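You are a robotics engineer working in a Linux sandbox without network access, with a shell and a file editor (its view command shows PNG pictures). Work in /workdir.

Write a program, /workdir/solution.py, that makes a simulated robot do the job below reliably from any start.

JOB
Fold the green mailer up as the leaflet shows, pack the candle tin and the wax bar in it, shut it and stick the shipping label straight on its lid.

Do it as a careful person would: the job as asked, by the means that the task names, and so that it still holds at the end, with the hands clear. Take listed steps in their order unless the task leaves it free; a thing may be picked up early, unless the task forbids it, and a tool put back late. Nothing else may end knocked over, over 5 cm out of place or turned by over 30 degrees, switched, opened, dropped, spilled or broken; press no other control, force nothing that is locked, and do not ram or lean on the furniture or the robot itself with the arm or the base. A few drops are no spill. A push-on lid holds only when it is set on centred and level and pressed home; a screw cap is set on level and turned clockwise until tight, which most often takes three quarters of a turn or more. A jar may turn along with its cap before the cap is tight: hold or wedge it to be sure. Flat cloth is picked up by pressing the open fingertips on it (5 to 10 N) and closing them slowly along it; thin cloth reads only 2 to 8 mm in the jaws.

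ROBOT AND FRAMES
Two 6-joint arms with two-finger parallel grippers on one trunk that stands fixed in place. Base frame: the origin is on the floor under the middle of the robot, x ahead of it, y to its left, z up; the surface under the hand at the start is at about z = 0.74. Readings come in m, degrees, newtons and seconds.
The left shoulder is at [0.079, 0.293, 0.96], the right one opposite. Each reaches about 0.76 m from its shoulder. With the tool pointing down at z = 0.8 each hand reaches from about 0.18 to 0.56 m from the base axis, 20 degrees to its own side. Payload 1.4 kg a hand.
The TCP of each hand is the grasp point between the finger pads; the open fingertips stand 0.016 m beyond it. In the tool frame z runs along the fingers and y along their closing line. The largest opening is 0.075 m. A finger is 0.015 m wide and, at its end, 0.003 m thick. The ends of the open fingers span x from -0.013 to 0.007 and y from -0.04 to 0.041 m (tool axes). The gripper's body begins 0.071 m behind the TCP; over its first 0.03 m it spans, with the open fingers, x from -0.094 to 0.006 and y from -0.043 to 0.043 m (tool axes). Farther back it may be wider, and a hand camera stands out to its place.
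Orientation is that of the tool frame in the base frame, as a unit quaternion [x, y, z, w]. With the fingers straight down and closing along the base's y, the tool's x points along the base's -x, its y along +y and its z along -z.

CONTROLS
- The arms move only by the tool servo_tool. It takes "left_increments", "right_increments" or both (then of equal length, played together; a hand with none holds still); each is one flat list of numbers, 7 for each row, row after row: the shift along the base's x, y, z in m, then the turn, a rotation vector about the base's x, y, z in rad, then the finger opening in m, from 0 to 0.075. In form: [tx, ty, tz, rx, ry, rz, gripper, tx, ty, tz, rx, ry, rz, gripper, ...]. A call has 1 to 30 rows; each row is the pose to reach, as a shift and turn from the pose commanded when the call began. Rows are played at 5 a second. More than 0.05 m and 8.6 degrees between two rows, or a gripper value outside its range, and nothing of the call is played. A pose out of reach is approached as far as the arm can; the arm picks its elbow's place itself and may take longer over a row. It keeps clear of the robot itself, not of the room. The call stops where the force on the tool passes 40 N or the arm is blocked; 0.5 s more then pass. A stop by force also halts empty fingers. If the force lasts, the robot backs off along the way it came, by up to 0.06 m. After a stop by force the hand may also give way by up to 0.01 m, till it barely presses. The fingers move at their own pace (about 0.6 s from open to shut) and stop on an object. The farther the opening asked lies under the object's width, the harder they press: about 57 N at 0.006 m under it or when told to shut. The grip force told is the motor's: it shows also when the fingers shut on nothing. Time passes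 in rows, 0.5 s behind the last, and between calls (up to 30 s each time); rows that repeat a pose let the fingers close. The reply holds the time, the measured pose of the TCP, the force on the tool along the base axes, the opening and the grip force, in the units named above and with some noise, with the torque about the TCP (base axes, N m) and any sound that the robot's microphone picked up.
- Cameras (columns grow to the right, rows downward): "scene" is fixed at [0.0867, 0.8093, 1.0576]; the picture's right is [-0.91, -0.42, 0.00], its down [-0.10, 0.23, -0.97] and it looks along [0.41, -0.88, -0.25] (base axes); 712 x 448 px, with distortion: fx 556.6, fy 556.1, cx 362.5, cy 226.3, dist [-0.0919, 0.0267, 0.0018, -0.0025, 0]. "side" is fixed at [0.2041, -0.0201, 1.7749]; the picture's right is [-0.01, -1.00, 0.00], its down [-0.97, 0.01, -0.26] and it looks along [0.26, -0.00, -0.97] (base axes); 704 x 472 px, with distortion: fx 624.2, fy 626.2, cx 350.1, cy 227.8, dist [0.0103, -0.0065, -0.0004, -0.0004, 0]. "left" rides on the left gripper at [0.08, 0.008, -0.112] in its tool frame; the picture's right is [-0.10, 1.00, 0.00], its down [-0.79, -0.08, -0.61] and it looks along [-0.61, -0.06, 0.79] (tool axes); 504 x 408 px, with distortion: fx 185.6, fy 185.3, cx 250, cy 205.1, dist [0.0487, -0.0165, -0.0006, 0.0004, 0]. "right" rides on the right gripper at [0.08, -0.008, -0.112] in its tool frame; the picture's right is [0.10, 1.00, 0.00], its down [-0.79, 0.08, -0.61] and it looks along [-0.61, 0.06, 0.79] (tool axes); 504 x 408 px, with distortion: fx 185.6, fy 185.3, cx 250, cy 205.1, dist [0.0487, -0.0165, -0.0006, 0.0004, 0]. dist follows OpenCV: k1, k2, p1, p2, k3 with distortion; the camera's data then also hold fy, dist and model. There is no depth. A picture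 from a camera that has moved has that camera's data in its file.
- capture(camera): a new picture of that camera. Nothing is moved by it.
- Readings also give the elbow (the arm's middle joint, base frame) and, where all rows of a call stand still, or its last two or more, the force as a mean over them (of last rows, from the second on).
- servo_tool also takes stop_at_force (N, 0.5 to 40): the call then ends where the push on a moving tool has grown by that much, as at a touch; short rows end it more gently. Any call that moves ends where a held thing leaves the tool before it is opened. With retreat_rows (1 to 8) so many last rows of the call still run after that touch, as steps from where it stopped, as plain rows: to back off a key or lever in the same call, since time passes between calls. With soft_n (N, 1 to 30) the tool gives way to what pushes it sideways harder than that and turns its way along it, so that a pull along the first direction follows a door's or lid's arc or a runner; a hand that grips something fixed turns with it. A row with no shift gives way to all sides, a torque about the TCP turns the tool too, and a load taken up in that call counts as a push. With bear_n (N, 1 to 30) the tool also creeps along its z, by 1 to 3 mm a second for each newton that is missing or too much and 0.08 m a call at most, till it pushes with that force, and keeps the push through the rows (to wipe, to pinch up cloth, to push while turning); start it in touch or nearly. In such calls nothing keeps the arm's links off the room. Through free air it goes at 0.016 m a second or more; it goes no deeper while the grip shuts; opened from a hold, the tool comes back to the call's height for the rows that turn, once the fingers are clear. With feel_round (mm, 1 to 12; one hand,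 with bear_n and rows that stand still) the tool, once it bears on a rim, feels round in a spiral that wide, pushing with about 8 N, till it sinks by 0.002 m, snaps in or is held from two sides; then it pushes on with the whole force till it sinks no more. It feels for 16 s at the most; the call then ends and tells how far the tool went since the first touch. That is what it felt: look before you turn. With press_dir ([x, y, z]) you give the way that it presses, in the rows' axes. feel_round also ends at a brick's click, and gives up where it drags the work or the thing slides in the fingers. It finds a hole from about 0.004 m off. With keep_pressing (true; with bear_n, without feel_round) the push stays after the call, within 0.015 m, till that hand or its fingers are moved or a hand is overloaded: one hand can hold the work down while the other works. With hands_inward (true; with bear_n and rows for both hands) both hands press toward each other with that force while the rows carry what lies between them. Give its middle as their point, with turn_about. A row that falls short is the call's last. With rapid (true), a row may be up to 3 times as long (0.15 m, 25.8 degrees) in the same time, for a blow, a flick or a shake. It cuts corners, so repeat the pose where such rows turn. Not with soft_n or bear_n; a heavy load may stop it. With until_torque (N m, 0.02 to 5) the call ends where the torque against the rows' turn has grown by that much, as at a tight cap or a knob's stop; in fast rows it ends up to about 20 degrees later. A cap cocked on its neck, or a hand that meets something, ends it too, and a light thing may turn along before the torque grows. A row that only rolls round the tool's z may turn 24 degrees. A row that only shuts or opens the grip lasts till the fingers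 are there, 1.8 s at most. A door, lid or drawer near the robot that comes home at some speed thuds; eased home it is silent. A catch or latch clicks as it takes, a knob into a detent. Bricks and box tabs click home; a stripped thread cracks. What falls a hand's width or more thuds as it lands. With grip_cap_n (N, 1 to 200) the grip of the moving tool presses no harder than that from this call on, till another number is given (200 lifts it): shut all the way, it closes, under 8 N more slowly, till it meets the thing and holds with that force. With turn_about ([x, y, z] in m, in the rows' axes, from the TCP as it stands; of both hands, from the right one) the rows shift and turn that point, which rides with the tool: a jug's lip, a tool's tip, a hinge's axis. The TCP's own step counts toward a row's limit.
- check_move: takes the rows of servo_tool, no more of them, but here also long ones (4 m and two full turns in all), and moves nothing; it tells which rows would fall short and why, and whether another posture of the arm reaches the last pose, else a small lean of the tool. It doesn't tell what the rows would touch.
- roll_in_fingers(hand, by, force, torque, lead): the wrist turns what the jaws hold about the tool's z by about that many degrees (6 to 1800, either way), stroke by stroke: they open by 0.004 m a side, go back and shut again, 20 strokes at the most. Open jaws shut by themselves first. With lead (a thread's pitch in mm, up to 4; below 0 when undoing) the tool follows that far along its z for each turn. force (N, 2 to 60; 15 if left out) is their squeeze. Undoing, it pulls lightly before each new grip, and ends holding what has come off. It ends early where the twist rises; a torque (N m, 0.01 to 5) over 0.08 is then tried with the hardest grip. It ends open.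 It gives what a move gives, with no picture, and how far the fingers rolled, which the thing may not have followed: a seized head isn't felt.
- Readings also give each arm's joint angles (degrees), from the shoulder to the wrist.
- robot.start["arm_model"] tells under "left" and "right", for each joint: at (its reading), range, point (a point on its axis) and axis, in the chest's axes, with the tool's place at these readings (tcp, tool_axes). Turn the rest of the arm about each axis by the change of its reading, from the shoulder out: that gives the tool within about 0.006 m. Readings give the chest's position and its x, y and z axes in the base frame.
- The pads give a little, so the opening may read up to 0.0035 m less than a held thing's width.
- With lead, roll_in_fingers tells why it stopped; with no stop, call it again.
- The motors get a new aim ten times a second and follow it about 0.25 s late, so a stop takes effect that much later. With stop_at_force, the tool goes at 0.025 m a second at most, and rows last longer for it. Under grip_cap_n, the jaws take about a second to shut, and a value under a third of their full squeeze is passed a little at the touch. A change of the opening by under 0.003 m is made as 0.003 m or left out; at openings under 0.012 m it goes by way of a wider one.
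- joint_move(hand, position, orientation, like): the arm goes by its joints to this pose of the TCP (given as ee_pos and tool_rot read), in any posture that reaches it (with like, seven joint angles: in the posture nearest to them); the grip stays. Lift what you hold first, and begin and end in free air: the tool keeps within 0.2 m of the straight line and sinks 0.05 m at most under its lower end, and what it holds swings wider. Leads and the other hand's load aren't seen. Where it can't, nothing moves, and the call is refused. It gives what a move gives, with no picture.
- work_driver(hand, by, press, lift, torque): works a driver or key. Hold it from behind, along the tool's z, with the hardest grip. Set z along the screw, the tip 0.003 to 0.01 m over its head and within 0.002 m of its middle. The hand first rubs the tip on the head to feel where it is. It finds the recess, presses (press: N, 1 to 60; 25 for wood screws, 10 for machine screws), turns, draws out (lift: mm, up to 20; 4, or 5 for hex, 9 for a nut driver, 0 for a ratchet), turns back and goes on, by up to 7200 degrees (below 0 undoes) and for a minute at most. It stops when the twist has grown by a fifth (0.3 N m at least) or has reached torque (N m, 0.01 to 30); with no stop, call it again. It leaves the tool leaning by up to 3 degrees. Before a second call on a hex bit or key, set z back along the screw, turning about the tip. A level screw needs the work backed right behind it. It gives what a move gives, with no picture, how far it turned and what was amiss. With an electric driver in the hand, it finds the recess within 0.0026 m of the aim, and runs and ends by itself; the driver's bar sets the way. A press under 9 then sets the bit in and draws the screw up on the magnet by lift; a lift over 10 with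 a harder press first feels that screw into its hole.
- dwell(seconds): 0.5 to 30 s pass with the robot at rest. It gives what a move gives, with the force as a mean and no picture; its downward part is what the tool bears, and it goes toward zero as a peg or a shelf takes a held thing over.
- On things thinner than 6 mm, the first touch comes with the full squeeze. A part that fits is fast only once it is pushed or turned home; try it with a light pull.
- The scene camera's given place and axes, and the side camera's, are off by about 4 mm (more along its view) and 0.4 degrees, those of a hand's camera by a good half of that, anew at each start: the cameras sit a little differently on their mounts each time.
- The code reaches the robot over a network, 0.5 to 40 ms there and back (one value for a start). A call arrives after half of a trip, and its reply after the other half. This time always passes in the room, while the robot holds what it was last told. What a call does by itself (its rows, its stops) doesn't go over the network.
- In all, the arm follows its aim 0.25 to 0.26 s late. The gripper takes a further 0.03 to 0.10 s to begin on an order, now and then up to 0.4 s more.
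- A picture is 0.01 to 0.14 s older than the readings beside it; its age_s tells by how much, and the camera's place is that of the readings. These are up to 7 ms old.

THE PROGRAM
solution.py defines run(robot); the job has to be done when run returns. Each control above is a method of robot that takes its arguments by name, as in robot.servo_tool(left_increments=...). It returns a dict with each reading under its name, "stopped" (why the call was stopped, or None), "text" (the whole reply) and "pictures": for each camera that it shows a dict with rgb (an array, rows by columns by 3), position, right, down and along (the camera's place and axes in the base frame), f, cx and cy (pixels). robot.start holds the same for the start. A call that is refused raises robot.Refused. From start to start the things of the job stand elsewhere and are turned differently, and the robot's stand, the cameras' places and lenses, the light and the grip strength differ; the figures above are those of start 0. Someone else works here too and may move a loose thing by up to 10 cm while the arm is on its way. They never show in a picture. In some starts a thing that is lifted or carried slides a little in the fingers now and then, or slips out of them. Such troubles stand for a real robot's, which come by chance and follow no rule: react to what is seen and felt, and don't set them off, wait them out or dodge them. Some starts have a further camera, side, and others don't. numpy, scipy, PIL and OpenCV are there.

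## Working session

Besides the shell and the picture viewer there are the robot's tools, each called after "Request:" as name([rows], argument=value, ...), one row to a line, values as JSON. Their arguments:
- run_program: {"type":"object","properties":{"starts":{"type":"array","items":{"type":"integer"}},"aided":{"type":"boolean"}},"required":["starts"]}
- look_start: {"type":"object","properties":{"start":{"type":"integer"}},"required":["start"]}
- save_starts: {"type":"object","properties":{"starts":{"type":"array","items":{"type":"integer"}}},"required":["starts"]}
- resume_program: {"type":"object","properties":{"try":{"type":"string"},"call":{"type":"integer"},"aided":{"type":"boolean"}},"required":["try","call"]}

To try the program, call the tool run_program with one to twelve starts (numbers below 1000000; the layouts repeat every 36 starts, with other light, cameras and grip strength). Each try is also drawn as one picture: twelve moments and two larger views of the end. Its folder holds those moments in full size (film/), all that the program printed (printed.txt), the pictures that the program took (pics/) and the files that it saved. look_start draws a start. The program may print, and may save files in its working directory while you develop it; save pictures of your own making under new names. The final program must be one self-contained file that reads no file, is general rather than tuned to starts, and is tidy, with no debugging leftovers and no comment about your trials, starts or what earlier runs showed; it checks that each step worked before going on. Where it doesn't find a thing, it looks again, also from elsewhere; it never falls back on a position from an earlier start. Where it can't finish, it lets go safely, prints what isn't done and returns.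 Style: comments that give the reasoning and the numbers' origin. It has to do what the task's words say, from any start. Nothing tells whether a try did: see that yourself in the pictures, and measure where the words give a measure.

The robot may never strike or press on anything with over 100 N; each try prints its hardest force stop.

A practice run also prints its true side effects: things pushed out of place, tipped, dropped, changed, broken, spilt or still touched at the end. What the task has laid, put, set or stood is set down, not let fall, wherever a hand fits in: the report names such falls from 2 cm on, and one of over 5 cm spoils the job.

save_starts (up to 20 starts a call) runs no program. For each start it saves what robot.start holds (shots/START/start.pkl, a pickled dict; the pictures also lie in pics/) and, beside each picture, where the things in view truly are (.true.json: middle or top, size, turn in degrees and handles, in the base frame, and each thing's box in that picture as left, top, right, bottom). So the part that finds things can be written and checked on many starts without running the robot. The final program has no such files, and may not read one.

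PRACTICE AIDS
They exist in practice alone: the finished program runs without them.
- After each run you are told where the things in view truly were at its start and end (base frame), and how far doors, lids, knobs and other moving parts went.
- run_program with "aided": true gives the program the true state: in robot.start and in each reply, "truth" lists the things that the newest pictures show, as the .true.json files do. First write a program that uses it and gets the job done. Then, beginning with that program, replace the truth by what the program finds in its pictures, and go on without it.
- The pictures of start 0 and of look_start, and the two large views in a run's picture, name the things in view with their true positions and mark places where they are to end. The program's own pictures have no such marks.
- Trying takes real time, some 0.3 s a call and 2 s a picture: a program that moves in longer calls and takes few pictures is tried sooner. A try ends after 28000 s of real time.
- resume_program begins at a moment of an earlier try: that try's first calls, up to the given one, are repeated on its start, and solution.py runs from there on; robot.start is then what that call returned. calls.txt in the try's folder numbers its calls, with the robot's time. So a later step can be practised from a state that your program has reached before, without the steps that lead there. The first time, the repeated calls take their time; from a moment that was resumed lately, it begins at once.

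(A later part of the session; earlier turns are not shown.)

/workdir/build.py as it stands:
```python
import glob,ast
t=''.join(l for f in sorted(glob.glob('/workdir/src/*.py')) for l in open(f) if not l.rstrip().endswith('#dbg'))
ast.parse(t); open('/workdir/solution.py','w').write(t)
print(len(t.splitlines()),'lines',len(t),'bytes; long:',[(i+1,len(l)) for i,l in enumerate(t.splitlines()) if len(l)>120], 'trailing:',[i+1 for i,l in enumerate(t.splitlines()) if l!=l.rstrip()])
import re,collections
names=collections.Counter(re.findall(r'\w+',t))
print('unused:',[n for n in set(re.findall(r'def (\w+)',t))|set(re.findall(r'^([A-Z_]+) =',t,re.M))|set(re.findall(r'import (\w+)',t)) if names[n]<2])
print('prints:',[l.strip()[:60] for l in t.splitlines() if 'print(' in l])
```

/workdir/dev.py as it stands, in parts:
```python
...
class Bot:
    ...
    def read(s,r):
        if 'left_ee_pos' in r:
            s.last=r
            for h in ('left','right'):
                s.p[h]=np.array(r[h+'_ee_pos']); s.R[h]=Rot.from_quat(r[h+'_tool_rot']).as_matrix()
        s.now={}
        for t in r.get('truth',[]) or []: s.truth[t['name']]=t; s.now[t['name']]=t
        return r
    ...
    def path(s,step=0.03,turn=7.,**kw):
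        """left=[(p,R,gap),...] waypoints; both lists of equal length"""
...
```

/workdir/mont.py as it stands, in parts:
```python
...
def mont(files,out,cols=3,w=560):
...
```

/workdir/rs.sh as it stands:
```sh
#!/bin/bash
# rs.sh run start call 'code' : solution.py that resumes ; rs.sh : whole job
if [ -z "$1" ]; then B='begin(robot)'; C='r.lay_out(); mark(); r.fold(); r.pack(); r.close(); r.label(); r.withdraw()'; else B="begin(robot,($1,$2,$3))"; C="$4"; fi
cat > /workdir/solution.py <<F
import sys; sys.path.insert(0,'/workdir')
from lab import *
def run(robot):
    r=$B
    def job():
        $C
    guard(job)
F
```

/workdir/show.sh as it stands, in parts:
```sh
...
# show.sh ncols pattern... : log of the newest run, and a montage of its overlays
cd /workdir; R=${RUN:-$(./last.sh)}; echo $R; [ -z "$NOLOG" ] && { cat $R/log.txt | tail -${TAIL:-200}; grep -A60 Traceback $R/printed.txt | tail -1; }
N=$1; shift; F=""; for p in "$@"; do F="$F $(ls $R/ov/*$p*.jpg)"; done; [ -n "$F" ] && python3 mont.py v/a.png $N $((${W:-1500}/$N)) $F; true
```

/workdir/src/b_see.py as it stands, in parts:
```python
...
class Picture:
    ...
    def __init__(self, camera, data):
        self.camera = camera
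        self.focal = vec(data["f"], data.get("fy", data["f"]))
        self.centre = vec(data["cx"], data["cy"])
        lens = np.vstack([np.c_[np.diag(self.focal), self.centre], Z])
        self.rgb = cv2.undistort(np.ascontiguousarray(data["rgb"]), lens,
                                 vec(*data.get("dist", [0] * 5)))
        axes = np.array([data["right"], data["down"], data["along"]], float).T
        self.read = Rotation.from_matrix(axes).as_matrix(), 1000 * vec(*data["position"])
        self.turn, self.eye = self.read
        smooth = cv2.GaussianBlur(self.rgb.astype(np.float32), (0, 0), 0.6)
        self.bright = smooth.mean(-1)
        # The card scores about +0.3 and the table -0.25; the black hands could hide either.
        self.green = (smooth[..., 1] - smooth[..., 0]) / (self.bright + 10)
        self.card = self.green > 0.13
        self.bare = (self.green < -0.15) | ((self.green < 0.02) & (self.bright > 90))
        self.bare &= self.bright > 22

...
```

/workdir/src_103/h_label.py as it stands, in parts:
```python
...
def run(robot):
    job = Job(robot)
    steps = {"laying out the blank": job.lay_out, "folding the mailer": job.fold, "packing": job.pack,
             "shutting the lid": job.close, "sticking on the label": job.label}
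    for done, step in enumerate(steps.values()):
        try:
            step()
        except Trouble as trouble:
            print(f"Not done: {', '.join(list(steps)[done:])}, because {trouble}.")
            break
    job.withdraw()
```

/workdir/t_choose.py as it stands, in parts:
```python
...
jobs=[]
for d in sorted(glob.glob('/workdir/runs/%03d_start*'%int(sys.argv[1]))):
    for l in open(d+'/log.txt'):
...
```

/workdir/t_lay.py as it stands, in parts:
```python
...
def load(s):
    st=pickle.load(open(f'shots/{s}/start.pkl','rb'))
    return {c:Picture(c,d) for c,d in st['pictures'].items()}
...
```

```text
truly, at the start (base frame, m): green mailer middle [0.364, -0.062, 0.741], turned -99.0 degrees; candle tin middle [0.416, 0.229, 0.75], turned -107.0 degrees; green mailer inside top [0.368, -0.063, 0.743], turned -99.0 degrees; wax bar middle [0.512, 0.225, 0.749], turned -37.0 degrees; shipping label middle [0.354, -0.375, 0.815], turned -75.0 degrees; green mailer right outer wall middle [0.344, -0.185, 0.741], turned to -0.0 degrees (shut 90.0, open 0.0); green mailer left front ear middle [0.305, 0.059, 0.741], turned to -0.0 degrees (shut 90.0, open 0.0); green mailer right wall top middle [0.339, -0.22, 0.741], turned to -0.0 degrees (shut 90.0, open 0.0); green mailer right inner wall middle [0.334, -0.253, 0.741], turned to -0.0 degrees (shut 90.0, open 0.0); green mailer left outer wall middle [0.383, 0.062, 0.741], turned to -0.0 degrees (shut 90.0, open 0.0); green mailer left wall top middle [0.388, 0.096, 0.741], turned to -0.0 degrees (shut 90.0, open 0.0); green mailer right back ear middle [0.422, -0.182, 0.741], turned to 0.0 degrees (shut 90.0, open 0.0); green mailer right front ear middle [0.271, -0.159, 0.741], turned to -0.0 degrees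 (shut 90.0, open 0.0); green mailer left inner wall middle [0.393, 0.13, 0.741], turned to -0.0 degrees (shut 90.0, open 0.0); green mailer front wall middle [0.287, -0.05, 0.741], turned to 0.0 degrees (shut 90.0, open 0.0); label feeder middle [0.396, -0.364, 0.777], turned -75.0 degrees
truly, at the end (base frame, m): shipping label middle [0.437, -0.022, 0.804], turned -91.0 degrees; green mailer right wall top middle [0.432, -0.092, 0.804], turned to 94.4 degrees (shut 90.0, open 0.0); green mailer left wall top middle [0.442, 0.088, 0.804], turned to 94.4 degrees (shut 90.0, open 0.0); green mailer right front ear middle [0.405, -0.09, 0.772], turned to 89.4 degrees (shut 90.0, open 0.0); green mailer right outer wall middle [0.432, -0.095, 0.773], turned to 89.6 degrees (shut 90.0, open 0.0); green mailer left outer wall middle [0.443, 0.091, 0.773], turned to 89.6 degrees (shut 90.0, open 0.0); green mailer right lid wing middle [0.435, -0.083, 0.78], turned to 91.6 degrees (shut 90.0, open 0.0); green mailer right inner wall middle [0.432, -0.088, 0.773], turned to 85.0 degrees (shut 90.0, open 0.0); green mailer left inner wall middle [0.442, 0.084, 0.773], turned to 84.9 degrees (shut 90.0, open 0.0); label feeder middle [0.396, -0.364, 0.777], turned -75.0 degrees; green mailer front wall middle [0.39, 0.001, 0.773], turned to 89.2 degrees (shut 90.0, open 0.0); green mailer lid middle [0.437, -0.002, 0.802], turned to 91.5 degrees (shut 90.0, open 0.0); green mailer tuck flap middle [0.393, 0.001, 0.772], turned to 88.1 degrees (shut 90.0, open 0.0); green mailer back wall middle [0.483, -0.005, 0.773], turned to 91.2 degrees (shut 90.0, open 0.0); folded teal t-shirt middle [0.442, 0.535, 0.771], turned -89.0 degrees; folded blue t-shirt middle [0.445,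 0.539, 0.75], turned -91.0 degrees
truly, parts that move: green mailer right outer wall turns from 90 (shut) to 0 (open) degrees: -0 at the start, -6.7 to 90.4 on the way, 89.6 at the end; green mailer left front ear turns from 90 (shut) to 0 (open) degrees: -0 at the start, -0 to 172 on the way, 89.8 at the end; green mailer right wall top turns from 90 (shut) to 0 (open) degrees: -0 at the start, -0 to 98 on the way, 94.4 at the end; green mailer right inner wall turns from 90 (shut) to 0 (open) degrees: -0 at the start, -0 to 111.8 on the way, 85 at the end; green mailer left outer wall turns from 90 (shut) to 0 (open) degrees: -0 at the start, -0.4 to 91.7 on the way, 89.6 at the end; green mailer left wall top turns from 90 (shut) to 0 (open) degrees: -0 at the start, -0.1 to 101.2 on the way, 94.4 at the end; green mailer right back ear turns from 90 (shut) to 0 (open) degrees: 0 at the start, 0 to 120.9 on the way, 89.4 at the end; green mailer right front ear turns from 90 (shut) to 0 (open) degrees: -0 at the start, -0 to 155.2 on the way, 89.4 at the end

start 1015: the program ran to its end; ended at 815 s after 734 calls; force stops 0; side effects: none; picture: runs/103_start1015/film.png
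truly, at the start (base frame, m): green mailer middle [0.348, 0.037, 0.741], turned -67.0 degrees; candle tin middle [0.512, 0.335, 0.75], turned 91.0 degrees; green mailer inside top [0.351, 0.038, 0.743], turned -67.0 degrees; wax bar middle [0.416, 0.38, 0.749], turned 172.0 degrees; shipping label middle [0.453, -0.261, 0.815], turned -122.0 degrees; green mailer right front ear middle [0.319, -0.094, 0.741], turned to -0.0 degrees (shut 90.0, open 0.0); green mailer front wall middle [0.276, 0.007, 0.741], turned to 0.0 degrees (shut 90.0, open 0.0); green mailer right outer wall middle [0.396, -0.079, 0.741], turned to -0.0 degrees (shut 90.0, open 0.0); green mailer right wall top middle [0.409, -0.111, 0.741], turned to -0.0 degrees (shut 90.0, open 0.0); green mailer left front ear middle [0.235, 0.109, 0.741], turned to -0.0 degrees (shut 90.0, open 0.0); green mailer right inner wall middle [0.422, -0.142, 0.741], turned to -0.0 degrees (shut 90.0, open 0.0); green mailer left inner wall middle [0.273, 0.216, 0.741], turned to -0.0 degrees (shut 90.0, open 0.0); green mailer left wall top middle [0.286, 0.184, 0.741], turned to -0.0 degrees (shut 90.0, open 0.0); green mailer right back ear middle [0.46, -0.036, 0.741], turned to 0.0 degrees (shut 90.0, open 0.0); green mailer back wall middle [0.42, 0.067, 0.741], turned to -0.0 degrees (shut 90.0, open 0.0); green mailer left outer wall middle [0.3, 0.152, 0.741], turned to -0.0 degrees (shut 90.0, open 0.0)
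truly, at the end (base frame, m): shipping label middle [0.459, -0.023, 0.804], turned -87.0 degrees; green mailer left wall top middle [0.454, 0.087, 0.804], turned to 93.8 degrees (shut 90.0, open 0.0); green mailer right wall top middle [0.46, -0.093, 0.804], turned to 93.7 degrees (shut 90.0, open 0.0); green mailer right front ear middle [0.433, -0.094, 0.772], turned to 89.4 degrees (shut 90.0, open 0.0); green mailer left outer wall middle [0.454, 0.091, 0.773], turned to 89.6 degrees (shut 90.0, open 0.0); green mailer left inner wall middle [0.454, 0.083, 0.773], turned to 85.5 degrees (shut 90.0, open 0.0); green mailer right outer wall middle [0.46, -0.096, 0.773], turned to 89.6 degrees (shut 90.0, open 0.0); green mailer right lid wing middle [0.462, -0.085, 0.78], turned to 90.5 degrees (shut 90.0, open 0.0); green mailer right inner wall middle [0.46, -0.089, 0.773], turned to 85.7 degrees (shut 90.0, open 0.0); label feeder middle [0.491, -0.285, 0.777], turned -122.0 degrees; green mailer front wall middle [0.41, -0.004, 0.773], turned to 89.2 degrees (shut 90.0, open 0.0); green mailer lid middle [0.457, -0.003, 0.802], turned to 91.5 degrees (shut 90.0, open 0.0); green mailer tuck flap middle [0.413, -0.004, 0.772], turned to 88.1 degrees (shut 90.0, open 0.0); green mailer back wall middle [0.503, -0.002, 0.773], turned to 91.2 degrees (shut 90.0, open 0.0); mailer leaflet middle [0.742, 0.064, 0.873], turned -99.0 degrees
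truly, parts that move: green mailer right front ear turns from 90 (shut) to 0 (open) degrees: -0 at the start, -0 to 155 on the way, 89.4 at the end; green mailer front wall turns from 90 (shut) to 0 (open) degrees: 0 at the start, -23.8 to 112.2 on the way, 89.2 at the end; green mailer right outer wall turns from 90 (shut) to 0 (open) degrees: -0 at the start, -7 to 90.4 on the way, 89.6 at the end; green mailer right wall top turns from 90 (shut) to 0 (open) degrees: -0 at the start, -0 to 100 on the way, 93.7 at the end; green mailer left front ear turns from 90 (shut) to 0 (open) degrees: -0 at the start, -0 to 153 on the way, 90 at the end; green mailer right inner wall turns from 90 (shut) to 0 (open) degrees: -0 at the start, -0 to 110.5 on the way, 85.7 at the end; green mailer left inner wall turns from 90 (shut) to 0 (open) degrees: -0 at the start, -0.9 to 111.8 on the way, 85.5 at the end; green mailer left wall top turns from 90 (shut) to 0 (open) degrees: -0 at the start, -0.6 to 102.9 on the way, 93.8 at the end

start 1016: the program ran to its end; ended at 857 s after 789 calls; force stops 0; side effects: none; picture: runs/103_start1016/film.png
truly, at the start (base frame, m): green mailer middle [0.342, 0.017, 0.741], turned -88.0 degrees; candle tin middle [0.459, 0.214, 0.75], turned 176.0 degrees; green mailer inside top [0.346, 0.017, 0.743], turned -88.0 degrees; wax bar middle [0.654, 0.277, 0.749], turned 80.0 degrees; shipping label middle [0.354, -0.406, 0.815], turned -58.0 degrees; green mailer right inner wall middle [0.35, -0.177, 0.741], turned to -0.0 degrees (shut 90.0, open 0.0); green mailer right wall top middle [0.349, -0.143, 0.741], turned to -0.0 degrees (shut 90.0, open 0.0); folded teal t-shirt middle [0.442, 0.535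, 0.771], turned -89.0 degrees; green mailer right outer wall middle [0.347, -0.108, 0.741], turned to -0.0 degrees (shut 90.0, open 0.0); green mailer right back ear middle [0.423, -0.09, 0.741], turned to 0.0 degrees (shut 90.0, open 0.0); folded blue t-shirt middle [0.445, 0.539, 0.75], turned -91.0 degrees; green mailer right front ear middle [0.27, -0.096, 0.741], turned to -0.0 degrees (shut 90.0, open 0.0); green mailer right lid wing middle [0.5, -0.082, 0.741], turned to 0.0 degrees (shut 90.0, open 0.0); label feeder middle [0.391, -0.382, 0.777], turned -58.0 degrees; green mailer back wall middle [0.42, 0.02, 0.741], turned to -0.0 degrees (shut 90.0, open 0.0); green mailer front wall middle [0.265, 0.014, 0.741], turned to -0.0 degrees (shut 90.0, open 0.0)
truly, at the end (base frame, m): shipping label middle [0.447, -0.013, 0.804], turned -92.0 degrees; green mailer right wall top middle [0.445, -0.086, 0.804], turned to 93.9 degrees (shut 90.0, open 0.0); green mailer left wall top middle [0.454, 0.094, 0.804], turned to 93.9 degrees (shut 90.0, open 0.0); green mailer right front ear middle [0.418, -0.084, 0.772], turned to 89.4 degrees (shut 90.0, open 0.0); green mailer right outer wall middle [0.445, -0.089, 0.773], turned to 89.6 degrees (shut 90.0, open 0.0); green mailer right lid wing middle [0.447, -0.077, 0.78], turned to 92.2 degrees (shut 90.0, open 0.0); green mailer right inner wall middle [0.445, -0.082, 0.773], turned to 85.4 degrees (shut 90.0, open 0.0); green mailer left outer wall middle [0.454, 0.098, 0.773], turned to 89.6 degrees (shut 90.0, open 0.0); green mailer left inner wall middle [0.454, 0.091, 0.773], turned to 85.4 degrees (shut 90.0, open 0.0); label feeder middle [0.391, -0.382, 0.777], turned -58.0 degrees; green mailer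 front wall middle [0.403, 0.007, 0.773], turned to 89.2 degrees (shut 90.0, open 0.0); green mailer lid middle [0.45, 0.004, 0.802], turned to 91.5 degrees (shut 90.0, open 0.0); green mailer tuck flap middle [0.406, 0.007, 0.772], turned to 88.1 degrees (shut 90.0, open 0.0); green mailer back wall middle [0.495, 0.002, 0.773], turned to 91.2 degrees (shut 90.0, open 0.0); folded teal t-shirt middle [0.442, 0.535, 0.771], turned -89.0 degrees; folded blue t-shirt middle [0.445, 0.539, 0.75], turned -91.0 degrees
truly, parts that move: green mailer right inner wall turns from 90 (shut) to 0 (open) degrees: -0 at the start, -0 to 111.4 on the way, 85.4 at the end; green mailer right wall top turns from 90 (shut) to 0 (open) degrees: -0 at the start, -0 to 99 on the way, 93.9 at the end; green mailer right outer wall turns from 90 (shut) to 0 (open) degrees: -0 at the start, -6.7 to 90.4 on the way, 89.6 at the end; green mailer right back ear turns from 90 (shut) to 0 (open) degrees: 0 at the start, 0 to 124.5 on the way, 89.4 at the end; green mailer right front ear turns from 90 (shut) to 0 (open) degrees: -0 at the start, -0 to 153.9 on the way, 89.4 at the end; green mailer right lid wing turns from 90 (shut) to 0 (open) degrees: 0 at the start, 0 to 172 on the way, 92.2 at the end; green mailer back wall turns from 90 (shut) to 0 (open) degrees: -0 at the start, -0 to 115.8 on the way, 91.2 at the end; green mailer front wall turns from 90 (shut) to 0 (open) degrees: -0 at the start, -24 to 111.8 on the way, 89.2 at the end
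Trying again, because the fingers missed the candle tin.

start 1027: the program ran to its end; ended at 857 s after 779 calls; force stops 0; side effects: none; picture: runs/103_start1027/film.png
truly, at the start (base frame, m): green mailer middle [0.296, -0.057, 0.741], turned -94.0 degrees; candle tin middle [0.448, 0.355, 0.75], turned -129.0 degrees; green mailer inside top [0.3, -0.057, 0.743], turned -94.0 degrees; wax bar middle [0.308, 0.245, 0.749], turned -166.0 degrees; shipping label middle [0.37, -0.384, 0.815], turned -101.0 degrees; green mailer back wall middle [0.374, -0.062, 0.741], turned to -0.0 degrees (shut 90.0, open 0.0); green mailer right back ear middle [0.365, -0.172, 0.741], turned to 0.0 degrees (shut 90.0, open 0.0); green mailer right outer wall middle [0.287, -0.182, 0.741], turned to -0.0 degrees (shut 90.0, open 0.0); green mailer front wall middle [0.218, -0.052, 0.741], turned to 0.0 degrees (shut 90.0, open 0.0); green mailer right front ear middle [0.212, -0.162, 0.741], turned to -0.0 degrees (shut 90.0, open 0.0); green mailer right wall top middle [0.285, -0.217, 0.741], turned to -0.0 degrees (shut 90.0, open 0.0); green mailer lid middle [0.45, -0.068, 0.741], turned to -0.0 degrees (shut 90.0, open 0.0); green mailer right lid wing middle [0.442, -0.172, 0.741], turned to 0.0 degrees (shut 90.0, open 0.0); green mailer right inner wall middle [0.283, -0.25, 0.741], turned to -0.0 degrees (shut 90.0, open 0.0); green mailer left inner wall middle [0.309, 0.136, 0.741], turned to -0.0 degrees (shut 90.0, open 0.0); green mailer left back ear middle [0.38, 0.048, 0.741], turned to 0.0 degrees (shut 90.0, open 0.0)
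truly, at the end (base frame, m): shipping label middle [0.44, -0.031, 0.804], turned -93.0 degrees; green mailer right wall top middle [0.436, -0.101, 0.804], turned to 94.1 degrees (shut 90.0, open 0.0); green mailer left wall top middle [0.454, 0.079, 0.804], turned to 94.4 degrees (shut 90.0, open 0.0); green mailer right front ear middle [0.409, -0.098, 0.772], turned to 89.4 degrees (shut 90.0, open 0.0); green mailer right outer wall middle [0.435, -0.104, 0.773], turned to 89.6 degrees (shut 90.0, open 0.0); green mailer right lid wing middle [0.438, -0.093, 0.78], turned to 90.2 degrees (shut 90.0, open 0.0); green mailer right inner wall middle [0.436, -0.097, 0.773], turned to 85.2 degrees (shut 90.0, open 0.0); green mailer left outer wall middle [0.454, 0.082, 0.773], turned to 89.6 degrees (shut 90.0, open 0.0); green mailer left inner wall middle [0.454, 0.075, 0.773], turned to 85.0 degrees (shut 90.0, open 0.0); label feeder middle [0.413, -0.393, 0.777], turned -101.0 degrees; green mailer front wall middle [0.398, -0.006, 0.773], turned to 89.2 degrees (shut 90.0, open 0.0); green mailer lid middle [0.445, -0.011, 0.802], turned to 91.5 degrees (shut 90.0, open 0.0); green mailer tuck flap middle [0.401, -0.006, 0.772], turned to 88.1 degrees (shut 90.0, open 0.0); green mailer back wall middle [0.49, -0.016, 0.773], turned to 91.2 degrees (shut 90.0, open 0.0); folded teal t-shirt middle [0.392, 0.535, 0.771], turned -89.0 degrees; folded blue t-shirt middle [0.395, 0.539, 0.75], turned -91.0 degrees
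truly, parts that move: green mailer back wall turns from 90 (shut) to 0 (open) degrees: -0 at the start, -0 to 115.2 on the way, 91.2 at the end; green mailer right back ear turns from 90 (shut) to 0 (open) degrees: 0 at the start, 0 to 126.4 on the way, 89.4 at the end; green mailer right outer wall turns from 90 (shut) to 0 (open) degrees: -0 at the start, -6.3 to 90.4 on the way, 89.6 at the end; green mailer front wall turns from 90 (shut) to 0 (open) degrees: 0 at the start, -17.6 to 108.8 on the way, 89.2 at the end; green mailer right front ear turns from 90 (shut) to 0 (open) degrees: -0 at the start, -0 to 160.7 on the way, 89.4 at the end; green mailer right wall top turns from 90 (shut) to 0 (open) degrees: -0 at the start, -0 to 98.7 on the way, 94.1 at the end; green mailer lid turns from 90 (shut) to 0 (open) degrees: -0 at the start, -20.9 to 91.5 on the way, 91.5 at the end; green mailer right lid wing turns from 90 (shut) to 0 (open) degrees: 0 at the start, 0 to 172 on the way, 90.2 at the end
```

```bash
cd /workdir; ls runs/103_start1039/ runs/103_start1039/film | tr '\n' ' '; echo; ls runs/103_start1039/pics | grep png | tail -4; grep -n capture runs/103_start1039/calls.txt | tail -3 | cut -c1-120; sed -n 500,502p runs/103_start1039/calls.txt | cut -c1-200; cat mont.py | head -12
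```

```text
runs/103_start1039/: calls.txt film film.png pics printed.txt solution.py  runs/103_start1039/film: 00_0s.png 01_59s.png 02_94s.png 03_173s.png 04_290s.png 05_384s.png 06_426s.png 07_527s.png 08_616s.png 09_700s.png 10_754s.png 11_846s.png 
731_left.png
808_left.png
809_scene.png
810_side.png
768:768 831.9 s capture
769:769 832.0 s capture
770:770 832.0 s capture
500 547.1 s servo_tool
501 547.9 s servo_tool
502 548.7 s servo_tool
import sys,cv2,numpy as np
def mont(files,out,cols=3,w=560):
    ims=[]
    for f in files:
        im=cv2.imread(f) if isinstance(f,str) else f
        if im is None: continue
        h=int(im.shape[0]*w/im.shape[1]); im=cv2.resize(im,(w,h),interpolation=cv2.INTER_AREA if w<im.shape[1] else cv2.INTER_CUBIC)
        if isinstance(f,str): cv2.putText(im,f[-26:],(4,14),0,0.45,(0,255,255),1)
        ims.append(im)
    H=max(i.shape[0] for i in ims)
    ims=[np.pad(i,((0,H-i.shape[0]),(0,0),(0,0))) for i in ims]
    while len(ims)%cols: ims.append(np.zeros_like(ims[0]))
```

```bash
cd /workdir; cat > check.py <<'EOF'
"""check.py RUN : the last look into the open box, and the last look at the lid, of each start"""
import sys,glob,json,cv2,numpy as np,os
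from mont import mont
tiles=[]
for d in sorted(glob.glob('runs/%03d_start*'%int(sys.argv[1]))):
    if os.path.exists(d+'/printed.txt') and 'Not done' in open(d+'/printed.txt').read(): continue
    fs=sorted(glob.glob(d+'/pics/*_left.png'),key=lambda f:int(os.path.basename(f).split('_')[0])); best=None
    for f in fs:
        j=json.load(open(f[:-3]+'json')); j=j.get('camera_data',j); p,a=np.array(j['position']),np.array(j['along'])
        if abs(p[1])<0.09 and a[0]>0.7 and 0.86<p[2]<0.96 and p[0]<0.36: best=f
    a=cv2.imread(best)[130:330,130:380]; b=cv2.imread(fs[-1])[40:340,65:440]
    t=np.hstack([a,cv2.resize(b,(250,200),interpolation=cv2.INTER_AREA)]); cv2.putText(t,d.split('start')[1],(3,14),0,0.5,(0,255,255),1); tiles.append(t)
mont(tiles,'v/a.png',3,500)
EOF
python3 check.py 103
```

```text
(no output)
```

View /workdir/v/a.png

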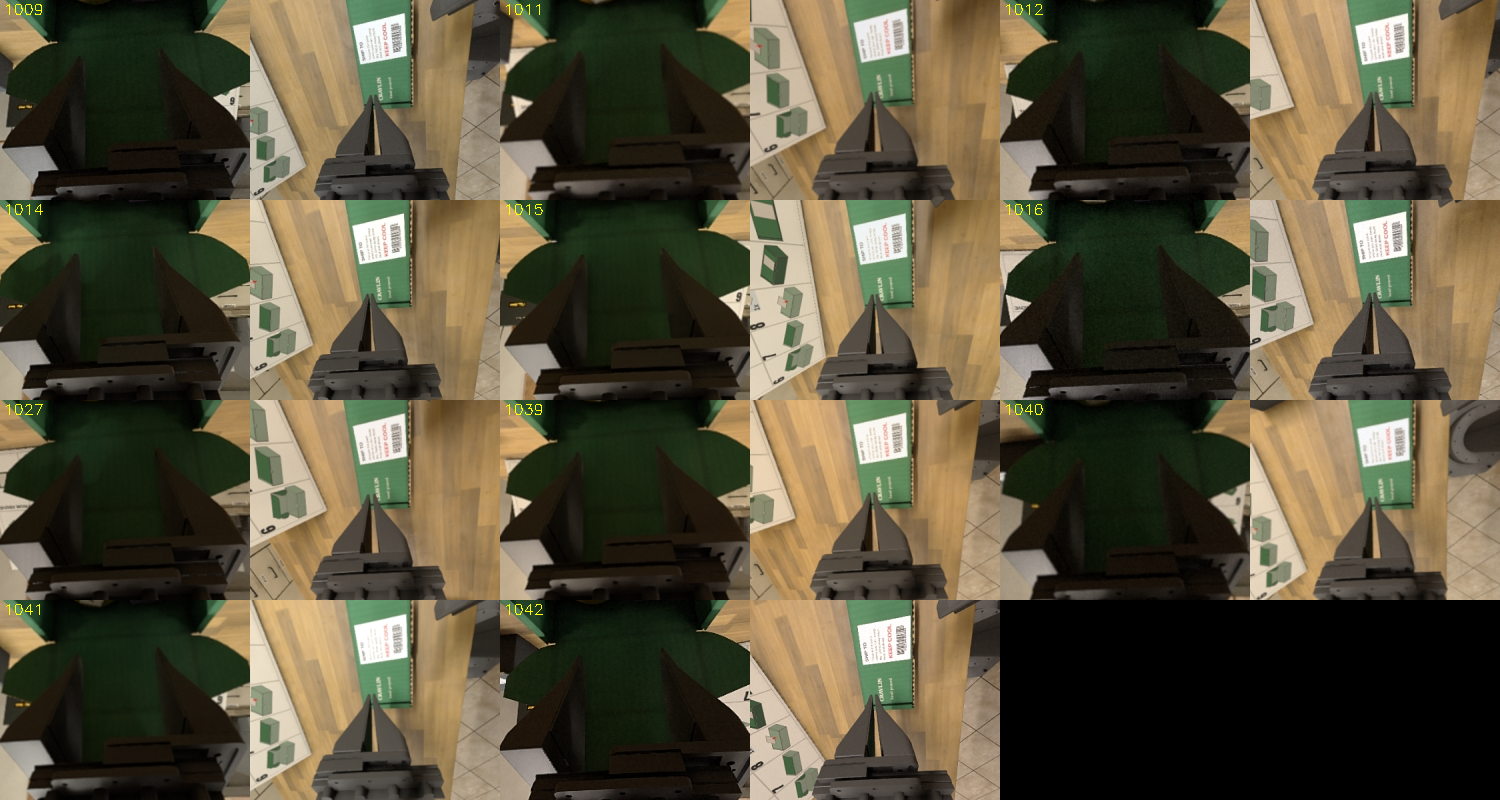

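```bash
cd /workdir; sed -i 's/a=cv2.imread(best)\[130:330,130:380\]; b=.*/a=(255*(cv2.imread(best)[35:155,130:380]\/255.)**0.55).astype(np.uint8)/; s/t=np.hstack(\[a,cv2.resize(b,(250,200),interpolation=cv2.INTER_AREA)\]);/t=a;/; s/3,500)/4,250)/' check.py; python3 check.py 103
```

```text
(no output)
```

View /workdir/v/a.png

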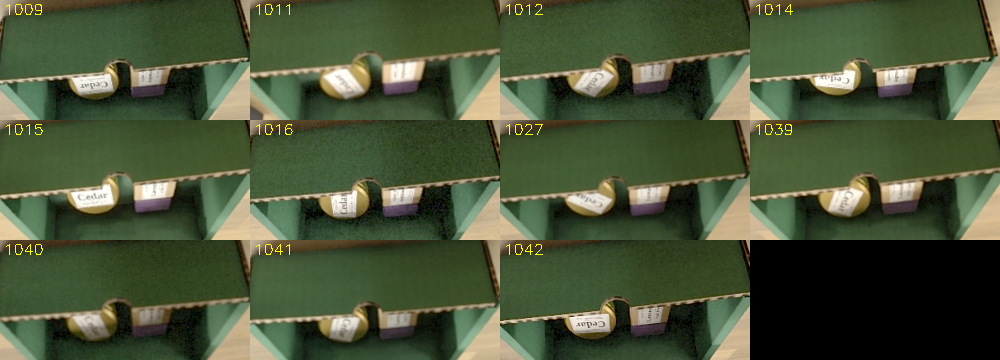

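View /workdir/runs/103_start1010/film.png

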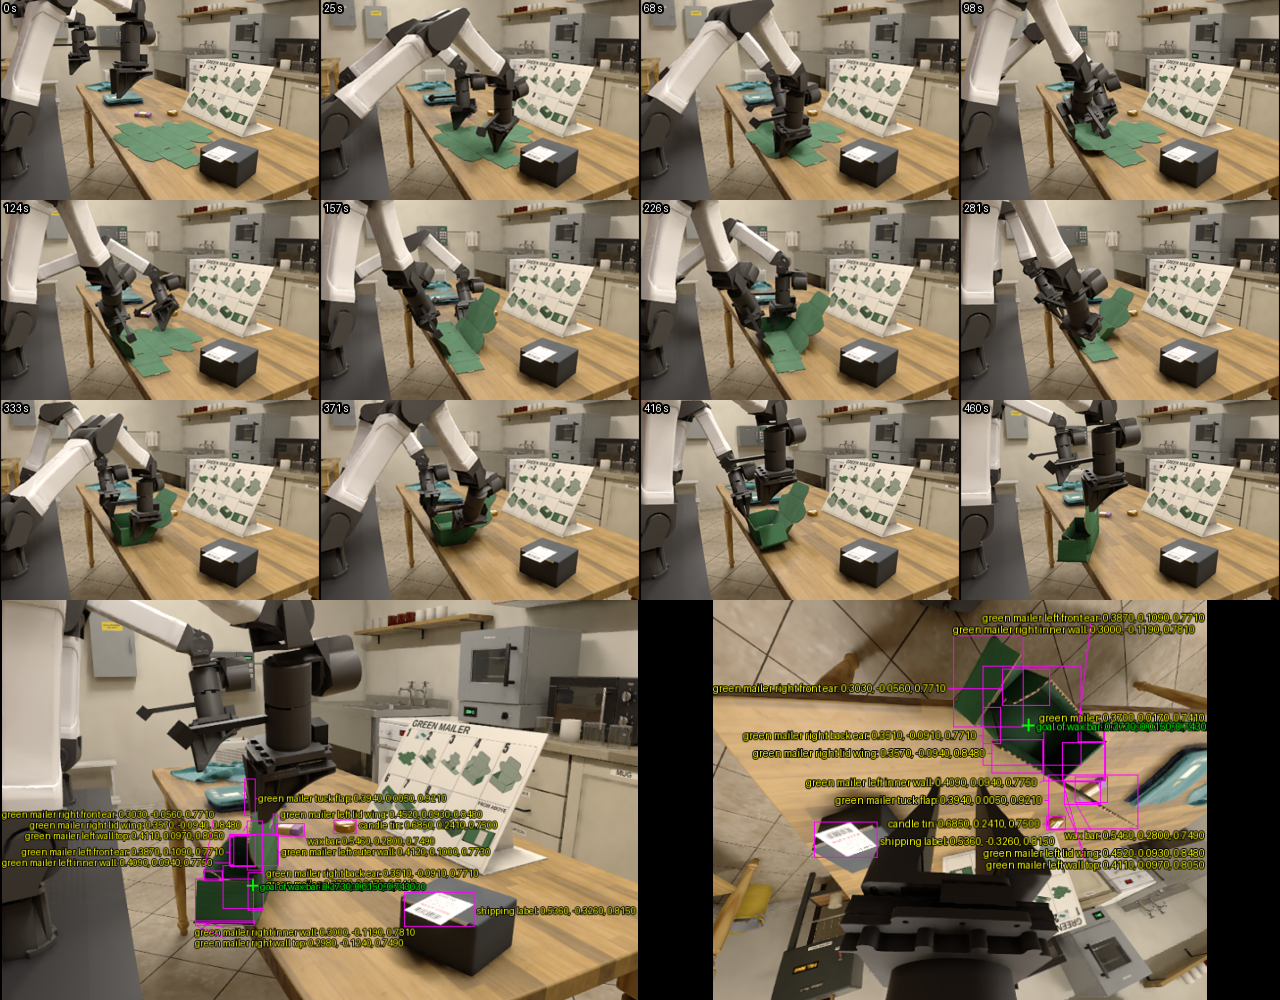

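```bash
cd /workdir; ./rs.sh
```

```text
(no output)
```

Request:
run_program(starts=[1010], aided=true)

```text
start 1010: the program ran to its end; ended at 844 s after 784 calls; force stops 0; side effects: none; picture: runs/104_start1010/film.png
truly, at the start (base frame, m): green mailer middle [0.474, -0.016, 0.741], turned -78.0 degrees; candle tin middle [0.685, 0.241, 0.75], turned -6.0 degrees; green mailer inside top [0.478, -0.015, 0.743], turned -78.0 degrees; wax bar middle [0.546, 0.28, 0.749], turned 140.0 degrees; shipping label middle [0.536, -0.326, 0.815], turned -71.0 degrees; green mailer front wall middle [0.398, -0.032, 0.741], turned to 0.0 degrees (shut 90.0, open 0.0); green mailer right front ear middle [0.423, -0.139, 0.741], turned to -0.0 degrees (shut 90.0, open 0.0); green mailer left front ear middle [0.377, 0.076, 0.741], turned to -0.0 degrees (shut 90.0, open 0.0); green mailer right outer wall middle [0.501, -0.138, 0.741], turned to -0.0 degrees (shut 90.0, open 0.0); green mailer right wall top middle [0.508, -0.172, 0.741], turned to -0.0 degrees (shut 90.0, open 0.0); green mailer right inner wall middle [0.515, -0.205, 0.741], turned to -0.0 degrees (shut 90.0, open 0.0); green mailer left outer wall middle [0.448, 0.106, 0.741], turned to -0.0 degrees (shut 90.0, open 0.0); green mailer back wall middle [0.551, 0.001, 0.741], turned to -0.0 degrees (shut 90.0, open 0.0); green mailer right back ear middle [0.572, -0.107, 0.741], turned to 0.0 degrees (shut 90.0, open 0.0); green mailer left wall top middle [0.441, 0.141, 0.741], turned to -0.0 degrees (shut 90.0, open 0.0); green mailer left back ear middle [0.526, 0.108, 0.741], turned to 0.0 degrees (shut 90.0, open 0.0)
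truly, at the end (base frame, m): shipping label middle [0.454, -0.013, 0.804], turned -97.0 degrees; green mailer right wall top middle [0.443, -0.082, 0.804], turned to 93.5 degrees (shut 90.0, open 0.0); green mailer right front ear middle [0.417, -0.078, 0.772], turned to 89.4 degrees (shut 90.0, open 0.0); green mailer left wall top middle [0.47, 0.096, 0.804], turned to 94.2 degrees (shut 90.0, open 0.0); green mailer right outer wall middle [0.443, -0.085, 0.773], turned to 89.6 degrees (shut 90.0, open 0.0); green mailer right lid wing middle [0.446, -0.073, 0.78], turned to 92.7 degrees (shut 90.0, open 0.0); green mailer right inner wall middle [0.444, -0.078, 0.773], turned to 85.8 degrees (shut 90.0, open 0.0); green mailer left outer wall middle [0.47, 0.1, 0.773], turned to 89.6 degrees (shut 90.0, open 0.0); green mailer left inner wall middle [0.469, 0.093, 0.773], turned to 85.1 degrees (shut 90.0, open 0.0); green mailer front wall middle [0.41, 0.014, 0.773], turned to 89.2 degrees (shut 90.0, open 0.0); green mailer tuck flap middle [0.413, 0.014, 0.772], turned to 88.1 degrees (shut 90.0, open 0.0); green mailer lid middle [0.457, 0.007, 0.802], turned to 91.5 degrees (shut 90.0, open 0.0); green mailer back wall middle [0.502, 0.0, 0.773], turned to 91.2 degrees (shut 90.0, open 0.0); label feeder middle [0.577, -0.312, 0.777], turned -71.0 degrees
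truly, parts that move: green mailer front wall turns from 90 (shut) to 0 (open) degrees: 0 at the start, -27 to 111.3 on the way, 89.2 at the end; green mailer right front ear turns from 90 (shut) to 0 (open) degrees: -0 at the start, -0 to 153 on the way, 89.4 at the end; green mailer left front ear turns from 90 (shut) to 0 (open) degrees: -0 at the start, -0 to 158.2 on the way, 89.9 at the end; green mailer right outer wall turns from 90 (shut) to 0 (open) degrees: -0 at the start, -7.6 to 90.4 on the way, 89.6 at the end; green mailer right wall top turns from 90 (shut) to 0 (open) degrees: -0 at the start, -0 to 99.3 on the way, 93.5 at the end; green mailer right inner wall turns from 90 (shut) to 0 (open) degrees: -0 at the start, -0 to 112 on the way, 85.8 at the end; green mailer left outer wall turns from 90 (shut) to 0 (open) degrees: -0 at the start, -4 to 90.6 on the way, 89.6 at the end; green mailer back wall turns from 90 (shut) to 0 (open) degrees: -0 at the start, -0 to 122 on the way, 91.2 at the end
```

```bash
cd /workdir; python3 build.py; cmp solution.py runs/103_start1010/solution.py && echo same-as-tested; ls runs/103_start1010/pics | grep png | sort -n | tail -42 | tr '\n' ' '; echo; awk '$2>280 && /capture/ {printf "%s:%s ", $1,$2}' runs/103_start1010/calls.txt; echo; grep -h "MARK" runs/104_start1010/log.txt | tr '\n' ' '
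```

```text
2010 lines 100463 bytes; long: [] trailing: []
unused: ['numpy', 'run', '__getitem__']
prints: ['print(f"Trying again, because {trouble}.")', 'print(f"Not done: {\', \'.join(list(steps)[done:])}, because {']
same-as-tested
160_left.png 161_scene.png 162_side.png 180_left.png 181_scene.png 182_side.png 196_left.png 197_scene.png 198_side.png 257_left.png 258_scene.png 259_side.png 273_right.png 274_scene.png 275_side.png 292_right.png 293_scene.png 294_side.png 312_right.png 313_scene.png 314_side.png 352_right.png 353_scene.png 354_side.png 363_right.png 364_scene.png 365_side.png 405_right.png 406_scene.png 407_side.png 416_right.png 417_scene.png 418_side.png 425_right.png 426_scene.png 427_side.png 431_right.png 432_scene.png 433_side.png 452_right.png 453_scene.png 454_side.png 
261:280.8 262:280.8 263:280.9 280:299.1 281:299.1 282:299.2 318:341.7 319:341.7 320:341.8 329:352.6 330:352.6 331:352.6 369:394.9 370:394.9 371:394.9 380:406.2 381:406.2 382:406.3 389:416.2 390:416.2 391:416.2 395:424.9 396:425.0 397:425.0 416:446.4 417:446.4 418:446.5 
MARK 10 lay_out:355 MARK 42 job:6 MARK 82 prise_ear:100 MARK 96 take_front:136 MARK 107 raise_front:166 MARK 131 raise_back:222 MARK 149 fold_ear:244 MARK 167 fold_ear:244 MARK 189 roll:270 MARK 217 latch:313 MARK 230 change_hands:347 MARK 248 fold_ear:244 MARK 266 fold_ear:244 MARK 290 roll:270 MARK 345 latch:313 MARK 378 set_down:391 MARK 419 fold:428 MARK 483 pack_one:53 MARK 525 pack_one:53 MARK 584 crease_wings:148 MARK 606 crease_tuck:74 MARK 617 crease_lid:91 MARK 660 close_once:173 
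```

```bash
cd /workdir; cmp solution.py sol_103.py && echo same; wc -l solution.py src/*.py; ls runs | tail -16; cat runs/103_start1010/printed.txt | tail -30
```

```text
same
  2010 solution.py
   247 src/a_model.py
   380 src/b_see.py
   243 src/c_move.py
   357 src/d_layout.py
   428 src/e_fold.py
    64 src/f_pack.py
   182 src/g_shut.py
   134 src/h_label.py
  4045 total
101_start246
101_start251
102_start244
103_start1009
103_start1010
103_start1011
103_start1012
103_start1014
103_start1015
103_start1016
103_start1027
103_start1039
103_start1040
103_start1041
103_start1042
104_start1010
Trying again, because the arm was stopped (stopped in row 1 (left hand): the force on the tool passed its limit at 40 N (the readings are from after the stop); the commanded pose is now the measured one).
Trying again, because the right inner wall did not come down.
Trying again, because a right ear stayed out.
Not done: folding the mailer, packing, shutting the lid, sticking on the label, because a right ear stayed out.
```

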